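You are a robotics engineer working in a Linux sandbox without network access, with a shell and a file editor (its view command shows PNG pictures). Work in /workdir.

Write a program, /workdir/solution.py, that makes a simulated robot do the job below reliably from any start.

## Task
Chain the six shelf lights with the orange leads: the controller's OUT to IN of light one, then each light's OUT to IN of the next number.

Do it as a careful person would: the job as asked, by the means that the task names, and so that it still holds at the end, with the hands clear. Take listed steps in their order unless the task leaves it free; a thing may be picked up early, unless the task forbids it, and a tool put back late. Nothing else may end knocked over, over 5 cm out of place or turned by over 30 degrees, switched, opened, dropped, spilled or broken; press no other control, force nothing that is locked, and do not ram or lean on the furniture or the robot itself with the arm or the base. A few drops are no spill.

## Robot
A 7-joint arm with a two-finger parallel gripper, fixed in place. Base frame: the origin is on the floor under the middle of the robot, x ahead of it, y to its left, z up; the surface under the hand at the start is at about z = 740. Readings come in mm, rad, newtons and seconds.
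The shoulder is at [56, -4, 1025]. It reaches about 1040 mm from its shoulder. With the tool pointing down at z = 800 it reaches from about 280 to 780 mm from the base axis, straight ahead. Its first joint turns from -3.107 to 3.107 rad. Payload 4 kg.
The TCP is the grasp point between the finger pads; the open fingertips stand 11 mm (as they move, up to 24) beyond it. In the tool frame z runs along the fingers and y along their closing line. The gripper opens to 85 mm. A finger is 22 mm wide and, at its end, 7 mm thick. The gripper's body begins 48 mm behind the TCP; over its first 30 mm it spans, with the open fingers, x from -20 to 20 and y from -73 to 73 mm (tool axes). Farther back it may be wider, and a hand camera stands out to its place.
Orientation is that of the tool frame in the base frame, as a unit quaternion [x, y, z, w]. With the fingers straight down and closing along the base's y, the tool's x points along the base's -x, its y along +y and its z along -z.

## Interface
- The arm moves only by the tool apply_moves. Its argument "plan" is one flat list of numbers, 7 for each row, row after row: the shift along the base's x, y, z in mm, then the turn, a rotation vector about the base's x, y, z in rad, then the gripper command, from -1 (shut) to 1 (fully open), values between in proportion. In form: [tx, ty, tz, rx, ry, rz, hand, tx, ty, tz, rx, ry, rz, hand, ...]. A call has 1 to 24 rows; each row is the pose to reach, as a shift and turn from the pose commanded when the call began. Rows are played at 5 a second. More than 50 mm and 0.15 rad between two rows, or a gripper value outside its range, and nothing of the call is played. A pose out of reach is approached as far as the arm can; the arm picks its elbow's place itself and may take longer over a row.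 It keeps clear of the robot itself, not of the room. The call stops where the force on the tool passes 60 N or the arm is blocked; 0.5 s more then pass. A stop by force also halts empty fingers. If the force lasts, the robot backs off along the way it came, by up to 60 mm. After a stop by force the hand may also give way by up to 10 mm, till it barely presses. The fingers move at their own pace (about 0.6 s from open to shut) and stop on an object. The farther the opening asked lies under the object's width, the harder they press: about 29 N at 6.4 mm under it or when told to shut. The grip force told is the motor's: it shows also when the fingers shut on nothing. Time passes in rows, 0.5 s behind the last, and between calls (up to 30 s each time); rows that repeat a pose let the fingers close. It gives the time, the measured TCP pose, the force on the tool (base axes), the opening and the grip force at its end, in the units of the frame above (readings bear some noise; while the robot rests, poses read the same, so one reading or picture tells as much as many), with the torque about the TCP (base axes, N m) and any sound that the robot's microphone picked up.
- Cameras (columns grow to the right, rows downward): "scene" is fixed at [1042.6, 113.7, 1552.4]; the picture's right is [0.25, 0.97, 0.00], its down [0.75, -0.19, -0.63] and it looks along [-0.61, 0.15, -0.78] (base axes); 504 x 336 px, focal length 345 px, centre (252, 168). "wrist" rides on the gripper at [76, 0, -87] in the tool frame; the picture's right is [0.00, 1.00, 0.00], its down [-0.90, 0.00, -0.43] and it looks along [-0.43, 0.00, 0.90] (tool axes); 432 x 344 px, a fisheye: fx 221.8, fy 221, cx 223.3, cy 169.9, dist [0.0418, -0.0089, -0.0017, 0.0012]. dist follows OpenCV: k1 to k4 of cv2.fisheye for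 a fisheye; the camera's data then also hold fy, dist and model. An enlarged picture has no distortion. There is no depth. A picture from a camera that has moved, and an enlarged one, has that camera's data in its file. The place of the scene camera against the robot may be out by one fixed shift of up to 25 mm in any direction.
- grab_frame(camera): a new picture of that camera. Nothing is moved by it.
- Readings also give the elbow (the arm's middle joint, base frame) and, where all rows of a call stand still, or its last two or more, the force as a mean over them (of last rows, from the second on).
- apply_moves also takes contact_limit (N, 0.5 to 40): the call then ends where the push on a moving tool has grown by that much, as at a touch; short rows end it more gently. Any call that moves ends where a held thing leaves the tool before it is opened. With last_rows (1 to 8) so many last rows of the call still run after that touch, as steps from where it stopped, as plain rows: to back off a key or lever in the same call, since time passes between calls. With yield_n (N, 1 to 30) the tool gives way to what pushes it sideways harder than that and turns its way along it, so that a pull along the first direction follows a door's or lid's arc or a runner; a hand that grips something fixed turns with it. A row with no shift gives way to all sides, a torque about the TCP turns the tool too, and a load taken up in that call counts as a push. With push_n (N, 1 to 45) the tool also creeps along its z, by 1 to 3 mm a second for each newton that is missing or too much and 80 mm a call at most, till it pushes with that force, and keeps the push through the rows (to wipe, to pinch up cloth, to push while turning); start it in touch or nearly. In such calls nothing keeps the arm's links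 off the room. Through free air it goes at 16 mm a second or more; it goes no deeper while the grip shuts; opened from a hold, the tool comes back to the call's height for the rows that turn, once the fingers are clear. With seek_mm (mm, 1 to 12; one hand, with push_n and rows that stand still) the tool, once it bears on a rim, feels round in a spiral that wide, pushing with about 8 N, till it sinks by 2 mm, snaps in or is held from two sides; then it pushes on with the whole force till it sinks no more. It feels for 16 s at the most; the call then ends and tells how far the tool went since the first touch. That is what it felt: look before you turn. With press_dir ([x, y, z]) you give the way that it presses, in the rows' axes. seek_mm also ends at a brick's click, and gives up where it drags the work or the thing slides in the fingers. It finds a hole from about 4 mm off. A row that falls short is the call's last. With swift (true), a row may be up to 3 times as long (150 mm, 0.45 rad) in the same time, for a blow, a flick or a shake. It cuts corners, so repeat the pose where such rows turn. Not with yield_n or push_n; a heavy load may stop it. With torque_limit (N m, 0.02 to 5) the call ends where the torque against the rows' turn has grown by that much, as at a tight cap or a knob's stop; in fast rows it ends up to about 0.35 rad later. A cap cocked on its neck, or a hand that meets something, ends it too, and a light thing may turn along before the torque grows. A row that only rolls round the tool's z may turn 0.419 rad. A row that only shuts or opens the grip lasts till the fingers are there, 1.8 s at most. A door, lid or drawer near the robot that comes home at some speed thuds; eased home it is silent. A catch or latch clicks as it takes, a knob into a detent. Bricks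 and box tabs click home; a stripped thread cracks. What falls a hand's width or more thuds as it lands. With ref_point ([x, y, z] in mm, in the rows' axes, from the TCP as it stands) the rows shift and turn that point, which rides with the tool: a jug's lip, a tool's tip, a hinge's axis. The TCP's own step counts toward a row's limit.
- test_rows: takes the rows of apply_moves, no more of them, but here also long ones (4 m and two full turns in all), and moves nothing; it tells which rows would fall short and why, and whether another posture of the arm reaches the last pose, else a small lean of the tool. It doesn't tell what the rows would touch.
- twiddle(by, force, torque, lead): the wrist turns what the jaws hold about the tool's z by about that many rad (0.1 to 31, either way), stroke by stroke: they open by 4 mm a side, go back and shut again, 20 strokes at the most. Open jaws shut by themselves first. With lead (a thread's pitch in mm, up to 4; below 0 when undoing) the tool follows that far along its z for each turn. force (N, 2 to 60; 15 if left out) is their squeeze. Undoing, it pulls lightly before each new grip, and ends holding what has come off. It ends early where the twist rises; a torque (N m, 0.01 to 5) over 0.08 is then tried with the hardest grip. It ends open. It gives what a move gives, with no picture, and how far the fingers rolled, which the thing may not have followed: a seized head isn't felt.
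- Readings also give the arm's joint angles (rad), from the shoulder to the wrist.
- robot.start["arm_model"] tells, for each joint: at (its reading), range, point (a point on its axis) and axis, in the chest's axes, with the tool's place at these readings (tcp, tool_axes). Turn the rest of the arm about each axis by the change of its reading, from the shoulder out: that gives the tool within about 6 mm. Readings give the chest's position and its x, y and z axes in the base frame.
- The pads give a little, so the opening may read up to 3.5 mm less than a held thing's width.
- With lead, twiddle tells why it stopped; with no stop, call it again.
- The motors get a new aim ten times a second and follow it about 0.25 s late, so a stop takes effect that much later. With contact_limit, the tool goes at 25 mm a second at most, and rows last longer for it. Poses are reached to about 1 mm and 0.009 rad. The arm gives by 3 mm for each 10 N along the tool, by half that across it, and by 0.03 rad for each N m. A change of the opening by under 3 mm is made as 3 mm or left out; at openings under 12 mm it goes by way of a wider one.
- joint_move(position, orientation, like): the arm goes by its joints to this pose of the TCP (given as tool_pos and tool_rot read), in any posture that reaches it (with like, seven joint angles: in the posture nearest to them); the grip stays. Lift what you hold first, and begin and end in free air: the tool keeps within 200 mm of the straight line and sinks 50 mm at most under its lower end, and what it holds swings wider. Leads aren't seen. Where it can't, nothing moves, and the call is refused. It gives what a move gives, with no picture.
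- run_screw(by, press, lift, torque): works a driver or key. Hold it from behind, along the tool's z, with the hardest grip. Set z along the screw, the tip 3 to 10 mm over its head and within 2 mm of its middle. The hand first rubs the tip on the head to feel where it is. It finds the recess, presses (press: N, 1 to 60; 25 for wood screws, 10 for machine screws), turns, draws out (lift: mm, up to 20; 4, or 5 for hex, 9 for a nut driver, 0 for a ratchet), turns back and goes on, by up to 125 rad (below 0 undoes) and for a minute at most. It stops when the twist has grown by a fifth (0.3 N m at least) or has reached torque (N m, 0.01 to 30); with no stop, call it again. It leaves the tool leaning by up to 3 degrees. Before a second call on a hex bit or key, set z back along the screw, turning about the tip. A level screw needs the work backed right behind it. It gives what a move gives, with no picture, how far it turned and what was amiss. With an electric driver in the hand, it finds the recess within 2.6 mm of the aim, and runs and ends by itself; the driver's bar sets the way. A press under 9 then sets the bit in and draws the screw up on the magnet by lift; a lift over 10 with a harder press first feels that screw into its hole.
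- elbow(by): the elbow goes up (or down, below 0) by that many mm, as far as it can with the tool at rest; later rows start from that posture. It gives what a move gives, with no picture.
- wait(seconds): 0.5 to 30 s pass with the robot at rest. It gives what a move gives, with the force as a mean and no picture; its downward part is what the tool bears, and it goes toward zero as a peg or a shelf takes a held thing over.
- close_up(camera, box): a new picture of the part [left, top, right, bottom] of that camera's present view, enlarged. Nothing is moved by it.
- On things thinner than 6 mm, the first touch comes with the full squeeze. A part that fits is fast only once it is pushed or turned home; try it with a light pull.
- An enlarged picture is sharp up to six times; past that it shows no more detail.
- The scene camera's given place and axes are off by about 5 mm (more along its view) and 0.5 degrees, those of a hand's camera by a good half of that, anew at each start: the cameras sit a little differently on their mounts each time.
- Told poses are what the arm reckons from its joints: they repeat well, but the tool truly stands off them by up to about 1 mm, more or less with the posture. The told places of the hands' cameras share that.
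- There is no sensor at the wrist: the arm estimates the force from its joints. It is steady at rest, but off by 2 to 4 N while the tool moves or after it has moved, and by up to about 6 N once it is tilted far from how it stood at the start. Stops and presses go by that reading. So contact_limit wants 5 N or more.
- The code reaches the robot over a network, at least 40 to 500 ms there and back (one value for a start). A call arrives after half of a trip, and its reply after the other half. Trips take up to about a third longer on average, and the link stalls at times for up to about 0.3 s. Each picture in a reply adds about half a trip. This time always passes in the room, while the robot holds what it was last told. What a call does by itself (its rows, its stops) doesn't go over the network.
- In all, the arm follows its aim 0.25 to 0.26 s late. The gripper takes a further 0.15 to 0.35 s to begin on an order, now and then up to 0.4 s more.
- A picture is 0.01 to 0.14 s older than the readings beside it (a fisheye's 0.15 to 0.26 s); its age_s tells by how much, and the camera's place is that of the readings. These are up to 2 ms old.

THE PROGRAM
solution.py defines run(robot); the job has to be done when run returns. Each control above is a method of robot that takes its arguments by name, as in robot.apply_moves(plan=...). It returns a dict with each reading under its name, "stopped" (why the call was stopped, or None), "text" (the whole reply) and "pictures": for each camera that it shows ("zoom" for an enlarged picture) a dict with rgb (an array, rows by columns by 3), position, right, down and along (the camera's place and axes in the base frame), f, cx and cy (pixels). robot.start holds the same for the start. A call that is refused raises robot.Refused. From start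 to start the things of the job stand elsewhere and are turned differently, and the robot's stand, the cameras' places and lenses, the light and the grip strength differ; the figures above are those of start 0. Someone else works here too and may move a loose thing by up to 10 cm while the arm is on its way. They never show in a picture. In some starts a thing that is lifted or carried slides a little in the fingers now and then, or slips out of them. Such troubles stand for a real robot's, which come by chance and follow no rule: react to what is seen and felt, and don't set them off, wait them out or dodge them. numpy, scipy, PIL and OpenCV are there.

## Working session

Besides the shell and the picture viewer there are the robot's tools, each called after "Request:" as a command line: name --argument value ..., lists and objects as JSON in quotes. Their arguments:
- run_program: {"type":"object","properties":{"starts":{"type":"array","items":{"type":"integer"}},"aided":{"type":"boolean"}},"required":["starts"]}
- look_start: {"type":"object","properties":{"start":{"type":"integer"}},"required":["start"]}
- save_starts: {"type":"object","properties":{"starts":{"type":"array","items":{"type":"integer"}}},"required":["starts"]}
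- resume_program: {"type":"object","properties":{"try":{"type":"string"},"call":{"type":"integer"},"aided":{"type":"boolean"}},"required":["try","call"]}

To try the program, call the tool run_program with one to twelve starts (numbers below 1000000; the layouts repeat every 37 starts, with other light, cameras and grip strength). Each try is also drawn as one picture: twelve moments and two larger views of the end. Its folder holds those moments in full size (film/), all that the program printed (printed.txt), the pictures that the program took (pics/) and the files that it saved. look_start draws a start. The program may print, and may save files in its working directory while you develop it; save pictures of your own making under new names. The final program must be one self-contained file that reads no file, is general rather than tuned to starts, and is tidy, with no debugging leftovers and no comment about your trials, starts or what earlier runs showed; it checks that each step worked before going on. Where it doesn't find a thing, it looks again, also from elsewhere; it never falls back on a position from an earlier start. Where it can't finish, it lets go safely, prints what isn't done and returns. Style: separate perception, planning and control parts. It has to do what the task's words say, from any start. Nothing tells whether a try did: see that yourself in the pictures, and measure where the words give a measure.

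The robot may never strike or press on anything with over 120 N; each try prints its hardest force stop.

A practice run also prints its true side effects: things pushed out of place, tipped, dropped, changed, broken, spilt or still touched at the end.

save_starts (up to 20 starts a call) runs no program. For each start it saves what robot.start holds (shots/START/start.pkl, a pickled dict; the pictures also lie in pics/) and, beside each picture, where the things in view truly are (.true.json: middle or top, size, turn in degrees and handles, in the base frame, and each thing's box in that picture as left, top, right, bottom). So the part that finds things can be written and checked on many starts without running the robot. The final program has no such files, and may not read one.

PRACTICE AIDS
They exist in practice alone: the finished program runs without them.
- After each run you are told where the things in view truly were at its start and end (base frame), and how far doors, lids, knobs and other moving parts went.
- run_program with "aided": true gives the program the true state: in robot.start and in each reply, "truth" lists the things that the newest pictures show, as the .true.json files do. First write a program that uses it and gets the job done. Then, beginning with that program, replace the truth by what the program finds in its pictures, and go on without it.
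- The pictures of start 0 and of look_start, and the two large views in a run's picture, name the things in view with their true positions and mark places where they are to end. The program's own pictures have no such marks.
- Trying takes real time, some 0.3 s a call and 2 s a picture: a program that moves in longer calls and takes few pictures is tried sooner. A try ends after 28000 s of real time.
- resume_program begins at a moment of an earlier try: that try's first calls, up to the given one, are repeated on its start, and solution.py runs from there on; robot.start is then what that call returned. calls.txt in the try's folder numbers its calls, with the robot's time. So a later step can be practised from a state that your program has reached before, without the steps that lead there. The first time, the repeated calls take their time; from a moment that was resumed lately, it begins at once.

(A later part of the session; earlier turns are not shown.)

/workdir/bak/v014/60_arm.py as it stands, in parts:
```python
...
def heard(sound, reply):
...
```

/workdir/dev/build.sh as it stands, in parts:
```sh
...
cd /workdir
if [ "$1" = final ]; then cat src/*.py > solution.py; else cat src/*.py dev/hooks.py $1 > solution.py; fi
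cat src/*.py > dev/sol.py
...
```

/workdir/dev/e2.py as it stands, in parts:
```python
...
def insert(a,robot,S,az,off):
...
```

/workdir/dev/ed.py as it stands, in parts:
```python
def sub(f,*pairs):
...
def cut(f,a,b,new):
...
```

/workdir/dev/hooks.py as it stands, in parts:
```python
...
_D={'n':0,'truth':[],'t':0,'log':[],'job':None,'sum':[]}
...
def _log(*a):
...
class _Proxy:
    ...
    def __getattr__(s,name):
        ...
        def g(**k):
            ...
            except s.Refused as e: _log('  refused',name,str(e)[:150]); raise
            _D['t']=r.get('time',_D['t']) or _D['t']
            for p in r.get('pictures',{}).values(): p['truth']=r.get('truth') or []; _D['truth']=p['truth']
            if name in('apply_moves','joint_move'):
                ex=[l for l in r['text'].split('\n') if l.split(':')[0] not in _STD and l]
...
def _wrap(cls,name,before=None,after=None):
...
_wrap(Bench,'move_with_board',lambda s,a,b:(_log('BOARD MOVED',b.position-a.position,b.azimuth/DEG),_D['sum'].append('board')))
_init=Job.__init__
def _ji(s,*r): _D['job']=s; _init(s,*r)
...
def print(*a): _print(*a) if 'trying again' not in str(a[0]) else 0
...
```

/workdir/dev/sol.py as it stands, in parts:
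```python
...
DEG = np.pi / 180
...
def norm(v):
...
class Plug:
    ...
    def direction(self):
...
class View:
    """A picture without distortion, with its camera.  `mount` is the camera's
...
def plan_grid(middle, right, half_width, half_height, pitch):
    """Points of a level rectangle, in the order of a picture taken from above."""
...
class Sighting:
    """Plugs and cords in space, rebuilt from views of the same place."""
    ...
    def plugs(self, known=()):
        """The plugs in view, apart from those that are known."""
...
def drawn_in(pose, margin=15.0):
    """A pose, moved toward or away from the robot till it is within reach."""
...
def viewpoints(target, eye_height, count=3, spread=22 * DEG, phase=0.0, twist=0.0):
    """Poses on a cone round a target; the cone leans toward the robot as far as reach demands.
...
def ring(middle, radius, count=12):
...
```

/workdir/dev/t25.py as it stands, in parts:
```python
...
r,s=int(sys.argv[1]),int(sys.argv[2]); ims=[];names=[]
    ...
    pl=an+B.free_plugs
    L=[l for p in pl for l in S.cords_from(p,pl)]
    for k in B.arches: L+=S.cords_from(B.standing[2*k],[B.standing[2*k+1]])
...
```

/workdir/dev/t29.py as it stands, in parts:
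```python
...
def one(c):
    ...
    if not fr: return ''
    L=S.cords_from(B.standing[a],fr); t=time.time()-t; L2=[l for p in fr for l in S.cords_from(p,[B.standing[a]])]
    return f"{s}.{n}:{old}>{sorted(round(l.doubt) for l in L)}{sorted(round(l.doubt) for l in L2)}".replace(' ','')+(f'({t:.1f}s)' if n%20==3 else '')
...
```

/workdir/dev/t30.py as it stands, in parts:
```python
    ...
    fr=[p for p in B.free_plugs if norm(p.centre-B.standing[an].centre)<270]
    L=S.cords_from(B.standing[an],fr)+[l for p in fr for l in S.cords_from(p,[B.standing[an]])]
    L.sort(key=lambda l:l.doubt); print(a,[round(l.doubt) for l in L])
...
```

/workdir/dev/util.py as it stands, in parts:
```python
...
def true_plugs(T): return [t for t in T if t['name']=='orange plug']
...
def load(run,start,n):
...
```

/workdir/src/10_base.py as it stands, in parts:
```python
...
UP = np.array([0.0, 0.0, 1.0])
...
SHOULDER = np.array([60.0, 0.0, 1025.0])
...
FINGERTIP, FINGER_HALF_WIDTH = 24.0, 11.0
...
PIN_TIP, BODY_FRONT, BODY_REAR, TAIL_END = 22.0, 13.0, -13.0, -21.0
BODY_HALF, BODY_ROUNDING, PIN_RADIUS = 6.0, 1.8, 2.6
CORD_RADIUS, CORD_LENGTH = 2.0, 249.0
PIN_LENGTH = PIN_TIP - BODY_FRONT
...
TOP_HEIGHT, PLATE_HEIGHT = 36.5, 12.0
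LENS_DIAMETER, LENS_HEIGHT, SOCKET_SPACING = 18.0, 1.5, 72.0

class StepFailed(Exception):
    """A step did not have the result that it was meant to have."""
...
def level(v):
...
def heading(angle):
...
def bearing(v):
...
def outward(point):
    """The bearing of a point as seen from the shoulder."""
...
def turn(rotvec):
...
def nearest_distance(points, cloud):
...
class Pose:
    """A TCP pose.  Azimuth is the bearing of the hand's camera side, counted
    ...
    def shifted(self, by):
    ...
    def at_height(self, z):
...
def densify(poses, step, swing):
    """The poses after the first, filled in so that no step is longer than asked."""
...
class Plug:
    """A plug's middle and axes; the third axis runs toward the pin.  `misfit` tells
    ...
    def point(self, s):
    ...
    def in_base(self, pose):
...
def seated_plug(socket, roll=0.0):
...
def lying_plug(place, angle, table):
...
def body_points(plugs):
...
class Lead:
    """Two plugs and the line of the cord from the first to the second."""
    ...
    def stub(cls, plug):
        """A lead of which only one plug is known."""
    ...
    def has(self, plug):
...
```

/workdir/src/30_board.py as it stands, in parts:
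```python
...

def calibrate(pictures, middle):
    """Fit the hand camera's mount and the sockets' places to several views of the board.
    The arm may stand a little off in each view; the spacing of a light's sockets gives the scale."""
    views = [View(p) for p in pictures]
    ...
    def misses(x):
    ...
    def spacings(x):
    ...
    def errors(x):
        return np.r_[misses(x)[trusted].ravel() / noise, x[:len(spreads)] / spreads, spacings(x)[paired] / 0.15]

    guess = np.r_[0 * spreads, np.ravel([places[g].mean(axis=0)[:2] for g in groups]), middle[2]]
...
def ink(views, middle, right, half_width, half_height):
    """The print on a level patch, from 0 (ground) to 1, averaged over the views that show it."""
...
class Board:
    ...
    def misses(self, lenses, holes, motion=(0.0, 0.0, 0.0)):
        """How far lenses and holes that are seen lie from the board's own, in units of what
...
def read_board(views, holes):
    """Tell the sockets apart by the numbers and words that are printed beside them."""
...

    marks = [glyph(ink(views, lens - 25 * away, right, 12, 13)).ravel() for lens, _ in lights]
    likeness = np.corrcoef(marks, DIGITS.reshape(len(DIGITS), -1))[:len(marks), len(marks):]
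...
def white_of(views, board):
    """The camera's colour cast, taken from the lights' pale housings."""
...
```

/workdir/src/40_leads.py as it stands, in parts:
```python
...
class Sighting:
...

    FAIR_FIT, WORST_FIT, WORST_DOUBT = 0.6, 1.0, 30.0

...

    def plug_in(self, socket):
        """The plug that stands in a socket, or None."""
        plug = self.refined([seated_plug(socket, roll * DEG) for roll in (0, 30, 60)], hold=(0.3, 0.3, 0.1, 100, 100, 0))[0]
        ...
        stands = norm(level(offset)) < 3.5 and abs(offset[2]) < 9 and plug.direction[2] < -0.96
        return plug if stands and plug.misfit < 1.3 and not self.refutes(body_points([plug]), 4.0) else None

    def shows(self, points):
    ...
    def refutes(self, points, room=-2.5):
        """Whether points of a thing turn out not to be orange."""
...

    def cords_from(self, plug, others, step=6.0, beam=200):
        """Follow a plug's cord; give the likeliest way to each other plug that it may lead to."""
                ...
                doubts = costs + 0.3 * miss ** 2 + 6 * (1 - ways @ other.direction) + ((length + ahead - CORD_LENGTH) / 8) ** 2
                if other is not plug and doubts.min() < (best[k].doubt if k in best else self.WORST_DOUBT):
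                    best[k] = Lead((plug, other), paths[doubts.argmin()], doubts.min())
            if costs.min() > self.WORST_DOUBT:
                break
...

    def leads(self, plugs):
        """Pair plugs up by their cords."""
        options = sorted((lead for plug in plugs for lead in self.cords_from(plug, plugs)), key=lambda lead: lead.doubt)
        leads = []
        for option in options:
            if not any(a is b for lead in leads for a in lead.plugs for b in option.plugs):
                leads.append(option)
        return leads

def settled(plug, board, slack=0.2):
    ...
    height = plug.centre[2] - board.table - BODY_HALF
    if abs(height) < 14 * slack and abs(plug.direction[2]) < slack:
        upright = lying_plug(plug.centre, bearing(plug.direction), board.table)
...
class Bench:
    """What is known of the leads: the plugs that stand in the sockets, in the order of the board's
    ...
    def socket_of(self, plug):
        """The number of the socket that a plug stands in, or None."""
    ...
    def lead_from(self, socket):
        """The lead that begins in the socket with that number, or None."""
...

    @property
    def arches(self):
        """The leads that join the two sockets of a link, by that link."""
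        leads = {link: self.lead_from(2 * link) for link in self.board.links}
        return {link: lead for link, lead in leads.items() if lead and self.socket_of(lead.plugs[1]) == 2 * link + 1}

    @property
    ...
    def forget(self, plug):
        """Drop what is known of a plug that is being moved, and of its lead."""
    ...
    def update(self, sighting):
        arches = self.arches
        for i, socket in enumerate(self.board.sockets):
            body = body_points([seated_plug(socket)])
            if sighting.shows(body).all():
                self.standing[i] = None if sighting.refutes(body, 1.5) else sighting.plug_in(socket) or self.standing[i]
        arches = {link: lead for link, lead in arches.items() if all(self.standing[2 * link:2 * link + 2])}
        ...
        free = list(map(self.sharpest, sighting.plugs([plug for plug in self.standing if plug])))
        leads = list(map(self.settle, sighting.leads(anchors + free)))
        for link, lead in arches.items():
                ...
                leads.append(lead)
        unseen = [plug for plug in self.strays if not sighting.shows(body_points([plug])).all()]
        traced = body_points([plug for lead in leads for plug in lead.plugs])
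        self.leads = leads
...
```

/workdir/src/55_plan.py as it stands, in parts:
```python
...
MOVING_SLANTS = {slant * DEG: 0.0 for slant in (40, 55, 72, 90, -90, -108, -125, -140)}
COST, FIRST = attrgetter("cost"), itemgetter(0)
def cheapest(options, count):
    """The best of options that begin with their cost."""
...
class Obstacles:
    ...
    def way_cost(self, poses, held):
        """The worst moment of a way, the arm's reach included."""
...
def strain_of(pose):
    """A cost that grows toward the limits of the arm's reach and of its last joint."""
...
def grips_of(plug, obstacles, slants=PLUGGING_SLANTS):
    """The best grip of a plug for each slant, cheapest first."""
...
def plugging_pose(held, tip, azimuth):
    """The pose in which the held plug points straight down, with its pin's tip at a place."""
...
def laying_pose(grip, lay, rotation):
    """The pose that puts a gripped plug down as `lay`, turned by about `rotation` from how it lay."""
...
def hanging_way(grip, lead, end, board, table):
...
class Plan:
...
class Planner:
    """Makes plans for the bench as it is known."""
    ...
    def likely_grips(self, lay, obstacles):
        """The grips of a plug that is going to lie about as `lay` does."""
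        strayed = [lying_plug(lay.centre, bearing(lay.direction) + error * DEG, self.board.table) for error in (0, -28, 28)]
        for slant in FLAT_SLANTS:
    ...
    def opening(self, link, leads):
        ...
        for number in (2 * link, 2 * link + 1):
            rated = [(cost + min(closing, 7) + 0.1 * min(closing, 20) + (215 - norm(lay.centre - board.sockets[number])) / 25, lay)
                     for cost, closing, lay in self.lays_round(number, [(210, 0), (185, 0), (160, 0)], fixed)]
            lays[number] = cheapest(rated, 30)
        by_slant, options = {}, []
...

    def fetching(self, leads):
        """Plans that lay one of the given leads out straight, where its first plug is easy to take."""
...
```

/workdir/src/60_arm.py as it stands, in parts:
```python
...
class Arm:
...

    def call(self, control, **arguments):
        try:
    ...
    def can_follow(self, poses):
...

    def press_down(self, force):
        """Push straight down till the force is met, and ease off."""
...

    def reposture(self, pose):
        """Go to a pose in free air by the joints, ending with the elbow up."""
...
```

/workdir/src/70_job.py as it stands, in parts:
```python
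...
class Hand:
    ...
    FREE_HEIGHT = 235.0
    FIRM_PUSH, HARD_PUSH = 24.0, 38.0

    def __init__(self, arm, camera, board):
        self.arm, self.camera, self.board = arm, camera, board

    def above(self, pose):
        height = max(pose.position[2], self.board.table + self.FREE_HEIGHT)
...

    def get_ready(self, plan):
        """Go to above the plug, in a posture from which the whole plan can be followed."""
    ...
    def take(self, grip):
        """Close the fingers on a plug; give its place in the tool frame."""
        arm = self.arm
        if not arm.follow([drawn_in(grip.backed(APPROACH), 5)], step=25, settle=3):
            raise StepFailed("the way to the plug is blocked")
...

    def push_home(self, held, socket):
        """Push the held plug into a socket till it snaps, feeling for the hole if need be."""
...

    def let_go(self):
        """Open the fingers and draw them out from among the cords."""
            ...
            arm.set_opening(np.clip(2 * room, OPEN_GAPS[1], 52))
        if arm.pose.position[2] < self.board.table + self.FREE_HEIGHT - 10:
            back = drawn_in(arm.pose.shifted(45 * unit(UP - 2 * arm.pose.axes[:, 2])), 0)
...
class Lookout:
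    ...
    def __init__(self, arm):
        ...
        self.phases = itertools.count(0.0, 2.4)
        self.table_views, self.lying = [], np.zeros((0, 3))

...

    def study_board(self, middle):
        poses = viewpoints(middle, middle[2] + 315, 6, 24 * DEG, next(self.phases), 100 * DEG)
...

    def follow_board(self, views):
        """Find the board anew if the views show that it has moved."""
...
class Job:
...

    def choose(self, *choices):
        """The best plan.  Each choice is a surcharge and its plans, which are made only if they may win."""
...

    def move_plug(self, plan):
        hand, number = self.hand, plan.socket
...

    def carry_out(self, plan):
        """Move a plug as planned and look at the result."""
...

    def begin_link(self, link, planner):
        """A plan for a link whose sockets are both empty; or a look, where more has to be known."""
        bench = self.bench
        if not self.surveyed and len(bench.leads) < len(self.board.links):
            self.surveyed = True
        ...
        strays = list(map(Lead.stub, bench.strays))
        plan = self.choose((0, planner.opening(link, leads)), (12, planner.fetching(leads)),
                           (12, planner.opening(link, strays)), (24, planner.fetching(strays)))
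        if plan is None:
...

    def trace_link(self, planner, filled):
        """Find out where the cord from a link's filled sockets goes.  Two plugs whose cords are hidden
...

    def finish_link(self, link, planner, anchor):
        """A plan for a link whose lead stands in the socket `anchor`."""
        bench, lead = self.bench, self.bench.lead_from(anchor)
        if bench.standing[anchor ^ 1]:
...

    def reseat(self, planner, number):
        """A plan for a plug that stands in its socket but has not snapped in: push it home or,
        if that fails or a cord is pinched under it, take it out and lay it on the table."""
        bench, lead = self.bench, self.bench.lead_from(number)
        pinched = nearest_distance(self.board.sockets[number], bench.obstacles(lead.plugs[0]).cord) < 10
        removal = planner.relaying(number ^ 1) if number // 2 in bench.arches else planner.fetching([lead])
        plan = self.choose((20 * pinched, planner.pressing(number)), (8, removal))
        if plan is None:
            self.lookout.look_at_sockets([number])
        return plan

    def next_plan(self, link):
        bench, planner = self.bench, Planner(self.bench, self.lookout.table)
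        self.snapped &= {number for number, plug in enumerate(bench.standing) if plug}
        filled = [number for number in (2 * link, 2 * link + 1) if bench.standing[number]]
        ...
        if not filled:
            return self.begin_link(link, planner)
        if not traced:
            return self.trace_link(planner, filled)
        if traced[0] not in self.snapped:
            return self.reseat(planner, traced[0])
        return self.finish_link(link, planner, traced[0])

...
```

```bash
cd /workdir
python3 - <<'E'
import json,glob
for f in sorted(glob.glob('shots/*/pics/000_scene.true.json')):
    T=json.load(open(f)); T=T if isinstance(T,list) else T.get('things',T)
    P=[t for t in T if t['name']=='orange plug']
    print(f.split('/')[1],len(P),[(t['centre'][2],t.get('tilt')) for t in P if abs(t['centre'][2]-746)>0.8 or abs(t.get('tilt',90)-90)>2])
E
cat > dev/t32.py <<'E'
from util import *
for s in range(3700,3712):
    T=json.load(open(f'shots/{s-3700}/pics/000_scene.true.json')); T=T if isinstance(T,list) else T.get('things',T)
    out=[]
    for n in (1,2,3,4):
        if not glob.glob(f'runs/018_start{s}/{n:03d}_look.pkl'): break
        d=load(18,s,n); S=Sighting(d['views'],d['board'])
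        for p in S.plugs():
            t=min(true_plugs(T),key=lambda t:norm(np.array(t['centre'])-p.centre)); h=p.centre[2]-d['board'].table-6
            if norm(t['centre']-p.centre)<15 and (abs(h)>2.2 or t['centre'][2]>747): out.append(f"h{h:.1f}/{t['centre'][2]-746} p{np.arcsin(p.direction[2])/DEG:.0f} b{p.blur:.1f}")
    print(s,round(d['board'].top,1),' | '.join(out))
E
OMP_NUM_THREADS=2 timeout 550 python3 dev/t32.py
```

```text
0 10 []
1 10 []
10 10 []
11 10 []
2 10 []
3 10 []
4 10 []
5 10 []
6 10 []
7 10 [(748.0, 88)]
8 10 []
9 10 []
3700 776.8 h-3.6/0.0 p4 b4.7 | h-2.3/0.0 p5 b1.9 | h7.1/0.0 p81 b4.0
3701 776.0 h3.6/0.0 p2 b1.5 | h3.5/0.0 p7 b1.6 | h2.9/0.0 p7 b1.7
3702 776.3 h2.8/0.0 p3 b1.8 | h2.3/0.0 p-1 b1.2
3703 778.0 h2.3/0.0 p2 b1.6 | h-2.5/0.0 p4 b2.3
3704 775.2 h3.2/0.0 p5 b1.8 | h3.4/0.0 p5 b2.0 | h3.1/0.0 p8 b1.8 | h3.0/0.0 p1 b1.6 | h2.9/0.0 p-4 b1.7
3705 776.1 
3706 776.5 h-2.7/0.0 p8 b3.7 | h-4.4/0.0 p-6 b4.3 | h-2.4/0.0 p0 b2.0
3707 776.1 h1.3/2.0 p-5 b1.9
3708 776.6 h-3.6/0.0 p55 b1.5 | h2.4/0.0 p5 b2.8
3709 776.5 h2.2/0.0 p11 b1.4 | h2.3/0.0 p10 b1.7
3710 776.7 
3711 775.6 h2.3/0.0 p4 b2.5 | h2.7/0.0 p9 b1.5 | h2.6/0.0 p6 b1.6 | h3.3/0.0 p4 b1.6 | h2.7/0.0 p7 b1.7 | h2.5/0.0 p7 b1.1 | h2.6/0.0 p2 b1.0
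```

```bash
cd /workdir && python3 - <<'E'
import sys; sys.path.insert(0,'dev')
from ed import *
sub('src/40_leads.py',
("FAIR_FIT, WORST_FIT, WORST_DOUBT = 0.6, 1.0, 30.0","FAIR_FIT, WORST_FIT = 0.6, 1.0\n    FAIR_DOUBT, WORST_DOUBT = 30.0, 48.0"),
('''    def plug_in(self, socket):
        """The plug that stands in a socket, or None."""''','''    def plug_in(self, socket, expected):
        """The plug that stands in a socket, or None.  One that is not expected there has to match better."""'''),
("        return plug if stands and plug.misfit < 1.3 and not self.refutes(body_points([plug]), 4.0) else None",
 "        matches = plug.misfit < (1.3 if expected else 0.9) and not self.refutes(body_points([plug]), 4.0)\n        return plug if stands and matches else None"),
("def cords_from(self, plug, others, step=6.0, beam=200):","def cords_from(self, plug, others, worst=FAIR_DOUBT, step=6.0, beam=200):"),
("if k in best else self.WORST_DOUBT):","if k in best else worst):"),
("if costs.min() > self.WORST_DOUBT:","if costs.min() > worst:"),
('''    def leads(self, plugs):
        """Pair plugs up by their cords."""
        options = sorted((lead for plug in plugs for lead in self.cords_from(plug, plugs)), key=lambda lead: lead.doubt)
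        leads = []
        for option in options:
            if not any(a is b for lead in leads for a in lead.plugs for b in option.plugs):
                leads.append(option)
''','''    def leads(self, anchors, free):
        """Pair plugs up by their cords.  The cord of a plug that stands in a socket may be bent harder."""
        options = [lead for plug in anchors + free for lead in self.cords_from(plug, anchors + free, self.WORST_DOUBT)]
        leads = []
        for option in sorted(options, key=lambda lead: lead.doubt):
            credible = option.doubt < self.FAIR_DOUBT or any(plug in anchors for plug in option.plugs)
            if credible and not any(plug in lead.plugs for lead in leads for plug in option.plugs):
                leads.append(option)
'''),
("abs(height) < 14 * slack","abs(height) < 25 * slack"),
("""                self.standing[i] = None if sighting.refutes(body, 1.5) else sighting.plug_in(socket) or self.standing[i]""",
"""                self.standing[i] = None if sighting.refutes(body, 1.5) else sighting.plug_in(socket, known) or known"""),
("        for i, socket in enumerate(self.board.sockets):\n            body","        for i, (socket, known) in enumerate(zip(self.board.sockets, self.standing)):\n            body"),
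("sighting.leads(anchors + free)","sighting.leads(anchors, free)"),
("""        unseen = [plug for plug in self.strays if not sighting.shows(body_points([plug])).all()]""",
"""        unseen = [plug for plug in self.strays
                  if not sighting.shows(body_points([plug])).all() and nearest_distance(plug.centre, body_points(free)) > 10]"""),
)
sub('src/30_board.py',
('''def calibrate(pictures, middle):
    """Fit the hand camera's mount and the sockets' places to several views of the board.
    The arm may stand a little off in each view; the spacing of a light's sockets gives the scale."""''',
'''def calibrate(pictures, middle, height_spread=np.inf):
    """Fit the hand camera's mount and the sockets' places to several views of the board.
    The arm may stand a little off in each view; the spacing of a light's sockets gives the scale.
    The sockets lie at the height of `middle`, within `height_spread`."""'''),
("""        return np.r_[misses(x)[trusted].ravel() / noise, x[:len(spreads)] / spreads, spacings(x)[paired] / 0.15]""",
"""        return np.r_[misses(x)[trusted].ravel() / noise, x[:len(spreads)] / spreads,
                     spacings(x)[paired] / 0.15, (x[-1] - middle[2]) / height_spread]"""),
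("ink(views, lens - 25 * away,","ink(views, lens - NUMBER_OFFSET * away,"),
)
sub('src/10_base.py',("LENS_DIAMETER, LENS_HEIGHT, SOCKET_SPACING = 18.0, 1.5, 72.0","LENS_DIAMETER, LENS_HEIGHT, NUMBER_OFFSET = 18.0, 1.5, 25.0\nSOCKET_SPACING, RIM_HEIGHT = 72.0, 0.7"))
sub('src/55_plan.py',
("""        strayed = [lying_plug(lay.centre, bearing(lay.direction) + error * DEG, self.board.table) for error in (0, -28, 28)]""",
"""        farther = lay.centre + 15 * heading(outward(lay.centre))
        strayed = [lay, *(lying_plug(farther, bearing(lay.direction) + error * DEG, self.board.table) for error in (-28, 28))]"""),
("""            rated = [(cost + min(closing, 7) + 0.1 * min(closing, 20) + (215 - norm(lay.centre - board.sockets[number])) / 25, lay)
                     for cost, closing, lay in self.lays_round(number, [(210, 0), (185, 0), (160, 0)], fixed)]
""","""            rated = []
            for cost, closing, lay in self.lays_round(number, [(210, 0), (185, 0), (160, 0)], fixed):
                relaying = 7 + 4 * strain_of(Pose(lay.centre + 20 * UP, outward(lay.centre)))
                slack = 215 - norm(lay.centre - board.sockets[number])
                rated.append((cost + min(closing, relaying) + 0.1 * min(closing, 20) + slack / 25, lay))
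"""),
)
cut('src/55_plan.py',"    def fetching(self, leads):",None,'''    def laying_out(self, lead, grips):
        """Plans that lay a lead out straight, where its first plug is easy to take, with one of the given grips."""
        board, plug = self.board, lead.plugs[0]
        places = plan_grid(level(board.middle) + UP * (board.table + BODY_HALF), board.axes[:, 0], 480, 420, 30).reshape(-1, 3)
        places = places[self.place_cost(places, 45) < 2]
        obstacles = self.bench.obstacles(plug, [other for other in self.bench.leads if not other.has(plug)])
        lines, options = [], []
        for angle in bearing(board.axes[:, 0]) + np.arange(0, 360, 22.5) * DEG if grips else []:
            stretches = [places - back * heading(angle) for back in np.arange(-20, CORD_LENGTH + 60, 30)]
            costs = np.max([self.place_cost(points, 50) + np.maximum(4 - nearest_distance(level(points), level(obstacles.points)) / 10, 0)
                            for points in stretches], axis=0) + norm(places - plug.centre) / 300
            lines += cheapest(zip(costs, places, itertools.repeat(angle)), 4)
        for cost, place, angle in lines:
            lay = lying_plug(place, angle, board.table)
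            cost += min(map(COST, self.likely_grips(lay, obstacles)), default=np.inf)
            for grip in grips:
                end = laying_pose(grip, lay, outward(place) - grip.pose.azimuth)
                options.append((cost + grip.cost + strain_of(end) + abs(end.azimuth - grip.pose.azimuth) / 3, grip, end, lay))
        for cost, grip, end, lay in cheapest(options, 10):
            landing = [drawn_in(end.shifted(rise * UP - back * lay.direction), 12)
                       for back, rise in ((270, 310), (250, 240), (150, 170), (40, 70), (10, 20))] + [end]
            way = hanging_way(grip, lead, landing[0], board, self.table) + landing
            yield Plan("fetch", grip, way, cost + 0.6 * obstacles.way_cost(way, grip.held), lay=lay)

    def fetching(self, leads):
        """Plans that take one of the given leads by its first plug and lay it out."""
        for lead in leads:
            yield from self.laying_out(lead, grips_of(lead.plugs[0], self.bench.obstacles(lead.plugs[0]), MOVING_SLANTS))


''')
cut('src/60_arm.py',"    def press_down(self, force):","    def reposture",'''    def press_down(self, depth, count=MAX_ROWS, **options):
        """Aim at a place straight under the tool, then ease off; tell whether the force has stopped it."""
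        rows = [self.pose.shifted(-UP * depth * (i + 1) / count) for i in range(count)]
        stopped = self.play(rows, **options)["stopped"]
        if not stopped:
            self.play([self.pose.shifted(self.pose.position - rows[-1].position)] * 2)
        return bool(stopped)

    def touch_down(self):
        """Creep down to a light touch; give the tool's height there."""
        if not any(self.press_down(14, contact_limit=6) for _ in range(2)):
            raise StepFailed("there is nothing to be felt where the lights were seen")
        return self.height

''')
sub('src/60_arm.py',("    def call(self, control","    @property\n    def height(self):\n        return self.pose.position[2]\n\n    def call(self, control"))
sub('src/70_job.py',
("""    FIRM_PUSH, HARD_PUSH = 24.0, 38.0
""","""    FIRM_PUSH, HARD_PUSH = 24.0, 40.0
    HOPS = 1.6 * np.array([[2, 0], [-2, 0], [0, 0], [1, 2], [-1, 2], [-1, -2], [1, -2], [4, 0], [-4, 0],
                           [-3, 2], [-3, -2], [3, -2], [3, 2], [6, 0], [-6, 0], [0, 4], [0, -4]])
"""),
("        self.arm, self.camera, self.board = arm, camera, board\n","        self.arm, self.camera, self.board = arm, camera, board\n        self.earlier_snaps = 0\n"),
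("    def get_ready(self, plan):",'''    @property
    def has_snapped(self):
        """Whether the plug that was taken last has been heard to snap in."""
        return self.arm.heard["snap"] > self.earlier_snaps

    def get_ready(self, plan):'''),
("""        arm = self.arm
        if not arm.follow([drawn_in(grip.backed""","""        arm, self.earlier_snaps = self.arm, self.arm.heard["snap"]
        if not arm.follow([drawn_in(grip.backed"""),
("if arm.pose.position[2] < self.board.table","if arm.height < self.board.table"),
("        self.table_views, self.lying = [], np.zeros((0, 3))","        self.board_pictures, self.table_views, self.lying = [], [], np.zeros((0, 3))"),
("(12, planner.fetching(leads)),\n","(7, planner.fetching(leads)),\n"),
)
cut('src/70_job.py',"    def push_home","    def let_go",'''    def probes(self, aim):
        """Set the held plug's pin down lightly at its aim and then round about it.
        Each time that it sinks in, give the tool's height for a pin on the rim."""
        arm = self.arm
        arm.follow([aim.shifted(5 * UP)], step=5, settle=1, contact_limit=8)
        rim = arm.touch_down()
        arm.press_down(8, 4)
        if arm.height < rim - 0.8 or self.has_snapped:
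            yield rim
            rim = arm.height
        for hop in self.HOPS:
            spot = aim.shifted(turn(UP * aim.azimuth)[:, :2] @ hop)
            arm.follow([arm.pose.at_height(rim + 5), spot.at_height(rim + 5)], step=3, settle=1)
            arm.press_down(11, 6)
            rim = max(rim, arm.height)
            if arm.height < rim - 1.2:
                yield rim
                rim = arm.height

    def press(self, force):
        """Push the held plug down, unless it has snapped in; tell how far it has sunk."""
        height = self.arm.height
        if not self.has_snapped:
            self.arm.press_down(40, contact_limit=force)
        return height - self.arm.height

    def push_home(self, held, socket):
        """Feel for a socket with the held plug, and push it in."""
        for rim in self.probes(plugging_pose(held, socket, self.arm.pose.azimuth)):
            if self.press(self.FIRM_PUSH) > 0.6:
                self.press(self.HARD_PUSH)
                if self.has_snapped or (self.holds_plug and rim - self.arm.height < PIN_LENGTH + 2):
                    return
                raise StepFailed("the plug has turned in the fingers")
            if self.has_snapped:
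                return
        raise StepFailed("the plug does not find its socket")

    def put_back(self, plan):
        """Take the held plug back along its way, to where it was picked up."""
        arm, start = self.arm, plan.grip.pose
        course = densify([start, *plan.course], 30, 0.3)
        passed = np.argmin([norm(pose.position - arm.pose.position) + 100 * norm(pose.angles - arm.pose.angles) for pose in course])
        if arm.follow(course[passed:0:-1] + [start.shifted(20 * UP)], step=14):
            arm.follow([start.shifted(4 * UP)], step=5, contact_limit=8)

''')
cut('src/70_job.py',"    def study_board","    def follow_board",'''    def felt_top(self, board):
        """The height of the sockets, from a light touch on a light's housing."""
        arm = self.arm
        spot = min(board.lenses - NUMBER_OFFSET * board.axes[:, 1], key=lambda place: abs(norm(level(place - SHOULDER)) - 500))
        over = Pose(spot + UP * (FINGERTIP + 8), outward(spot))
        high = drawn_in(over.shifted(150 * UP))
        arm.opening = 0
        try:
            if not (arm.travel(high) and arm.follow([over], step=20, settle=2)):
                raise StepFailed("the lights are out of reach")
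            top = arm.touch_down() - FINGERTIP + RIM_HEIGHT
        finally:
            arm.follow([high], step=20)
        if abs(top - board.top) > 5:
            raise StepFailed("the lights are not felt where they were seen")
        return top

    def study_board(self, middle):
        """Read the board from close by; then calibrate the hand camera anew with the board's height as felt."""
        def reading(*known):
            mount, holes = calibrate(self.board_pictures, *known)
            views = [View(picture, mount) for picture in self.board_pictures]
            board = read_board(views, holes)
            return board, mount, white_of(views, board)

        poses = viewpoints(middle, middle[2] + 315, 8, 24 * DEG, next(self.phases), 100 * DEG)
        self.board_pictures = self.board_pictures[-8:] + [view.picture for view in self.camera.tour(poses, ring(middle, 225))]
        board = reading(middle)[0]
        self.board, self.camera.mount, self.camera.white = reading(level(board.middle) + UP * self.felt_top(board), 0.1)
        self.bench = Bench(self.board)

''')
cut('src/70_job.py',"    def move_plug","    def carry_out",'''    def put_down(self, plan):
        """Put down a plug that is still held after a plan has failed.  A loose lead is laid out anew."""
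        arm = self.arm
        if arm.opening == 0 and arm.gap > 1.5 and norm(arm.pose.position - plan.grip.pose.position) > 12:
            grip = replace(plan.grip, plug=plan.grip.held.in_base(arm.pose), pose=arm.pose)
            anew = plan.kind == "open" and self.choose((0, self.planner.laying_out(Lead.stub(grip.plug), [grip])))
            if anew and arm.can_follow(anew.way):
                arm.follow(anew.way, step=14, contact_limit=15)
            else:
                self.hand.put_back(plan)

    def move_plug(self, plan):
        hand, number = self.hand, plan.socket
        try:
            held = hand.take(plan.grip)
            self.snapped.discard(self.bench.socket_of(plan.grip.plug))
            if plan.kind == "press":
                hand.press(hand.HARD_PUSH)
            else:
                self.bench.forget(plan.grip.plug)
                hand.carry(plan.way)
                if number is not None:
                    hand.push_home(held, self.board.sockets[number])
            if number is not None and hand.has_snapped:
                self.snapped.add(number)
                self.bench.standing[number] = Plug(seated_plug(self.board.sockets[number]).centre, held.in_base(self.arm.pose).axes)
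        except StepFailed:
            self.put_down(plan)
            place = plan.grip.held.in_base(self.arm.pose).centre
            hand.let_go()
            self.surveyed = False
            self.lookout.look_round(place, 150)
            raise
        hand.let_go()

''')
cut('src/70_job.py',"    def trace_link","    def finish_link",'''    def trace_link(self, filled):
        """Find out where the cord from a link's filled sockets goes.  Two plugs whose cords are hidden
        belong together if no other plug is within reach; otherwise one is taken out again."""
        bench, sockets = self.bench, self.board.sockets[filled]
        ends = [bench.standing[number] for number in filled]
        ends += [plug for plug in bench.strays if nearest_distance(plug.centre, sockets) < CORD_LENGTH]
        if self.vain_looks < 3:
            self.vain_looks += 1
            self.lookout.look_round(sockets.mean(axis=0), (270 - 50 * self.vain_looks) / len(filled))
        elif len(ends) == 2:
            bulge = np.outer(np.sin(np.linspace(0, np.pi, 30)), 50 * UP)
            bench.leads.append(Lead(tuple(ends), np.linspace(*(plug.point(TAIL_END) for plug in ends), len(bulge)) + bulge))
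        else:
            return self.choose((0, self.planner.fetching([Lead.stub(ends[0])])))
        return None

''')
sub('src/70_job.py',
("    def choose(self, *choices):","    @property\n    def planner(self):\n        return Planner(self.bench, self.lookout.table)\n\n    def choose(self, *choices):"),
("def begin_link(self, link, planner):","def begin_link(self, link):"),
("""        bench = self.bench
        if not self.surveyed and""","""        bench, planner = self.bench, self.planner
        if not self.surveyed and"""),
("def finish_link(self, link, planner, anchor):","def finish_link(self, link, anchor):"),
("bench, lead = self.bench, self.bench.lead_from(anchor)","bench, planner, lead = self.bench, self.planner, self.bench.lead_from(anchor)"),
("def reseat(self, planner, number):","def reseat(self, number):"),
("""        if that fails or a cord is pinched under it, take it out and lay it on the table.\"\"\"
        bench, lead = self.bench, self.bench.lead_from(number)
        pinched = nearest_distance(self.board.sockets[number], bench""","""        if that fails or a cord is pinched under it, take it out and lay it on the table.
        One that withstands the push and is seen to sit all the way down is home already.\"\"\"
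        bench, planner, lead = self.bench, self.planner, self.bench.lead_from(number)
        socket = self.board.sockets[number]
        pushed = any(plan.kind == "press" and plan.socket == number for plan in self.tried)
        if pushed and bench.standing[number].centre[2] < seated_plug(socket).centre[2] + 1.2:
            self.snapped.add(number)
            return None
        pinched = nearest_distance(socket, bench"""),
("        bench, planner = self.bench, Planner(self.bench, self.lookout.table)\n","        bench = self.bench\n"),
("self.begin_link(link, planner)","self.begin_link(link)"),("self.trace_link(planner, filled)","self.trace_link(filled)"),
("self.reseat(planner, traced[0])","self.reseat(traced[0])"),("self.finish_link(link, planner, traced[0])","self.finish_link(link, traced[0])"),
)
sub('dev/hooks.py',
("            _D['t']=r.get('time',_D['t']) or _D['t']\n","            _D['t']=r.get('time',_D['t']) or _D['t']\n            if _D['t']>_D.get('limit',2300): _D['limit']=1e9; raise RuntimeError('dev time limit')\n"),
("_init=Job.__init__","""_wrap(Lookout,'felt_top',None,lambda s,r,c,b:_log('TOP seen',b.top,'felt',r))
_wrap(Arm,'press_down',lambda s,*a,**k:s.pose.position,lambda s,r,c,*a,**k:(_log('  down',a[0],k.get('contact_limit'),r,s.pose.position-c),a[0]==11 and _D.update(kinds=_D.get('kinds','')+'.')))
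_init=Job.__init__"""),
)
E
sed -i 's/S.cords_from(B.standing\[a\],fr)/S.cords_from(B.standing[a],fr,60)/; s/S.cords_from(p,\[B.standing\[a\]\])/S.cords_from(p,[B.standing[a]],60)/' dev/t29.py
sed -i 's/S.cords_from(p,pl)/S.cords_from(p,pl,100)/' dev/t25.py
sed -i 's/S.cords_from(B.standing\[an\],fr)/S.cords_from(B.standing[an],fr,70)/; s/S.cords_from(p,\[B.standing\[an\]\])/S.cords_from(p,[B.standing[an]],70)/' dev/t30.py
dev/build.sh; cat dev/t26.py dev/t22.py
```

```text
from util import *
for f in sorted(glob.glob('runs/01[478]_start*')):
    r,s=int(f[5:8]),int(f.split('start')[1]); d=load(r,s,1); b=d['board']; m=d['cam'][0]
    S=Sighting(d['views'],b); P=S.plugs()
    w=json.load(open(sorted(glob.glob(f+'/pics/*wrist.json'))[0]))
    print(r,s,f'top {b.top:.1f}','mount',m[:3],m[3:]*1000,'plug z',np.sort([p.centre[2]-746 for p in P]),w['f'],w['cx'],w['cy'])
from util import *
import re
def desc(p,b):
    if not p: return None
    A=lambda a:round((a-bearing(b.axes[:,1]))/DEG); uv=lambda q:np.rint((q-b.sockets[3])@b.axes)[:2]
    g=p.grip; return f"c {p.cost:.1f} g {g.cost:.1f} {uv(g.plug.centre)} sl {g.slant/DEG:.0f} az {A(g.pose.azimuth)}->{A(p.course[-1].azimuth)} s{p.socket}"+(f" lay {uv(p.lay.centre)} {A(bearing(p.lay.direction))}" if p.lay else '')
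if __name__=='__main__':
  for s,n in ((1,6),(2,6),(2,16),(3,12),(3,38),(7,7),(7,35),(7,43),(8,7),(9,6),(9,17),(9,31),(11,6),(11,40),(0,24),(2,30)):
    d=load(14,s,n); B=d['after']; b=d['board']; P=Planner(B,d['table'])
    a=[i for i in range(12) if B.standing[i] and not B.standing[i^1]][0]; t=time.time()
    print(s,n,a,desc(min(P.closing(a),key=COST,default=None),b),f'{time.time()-t:.1f}s')
```

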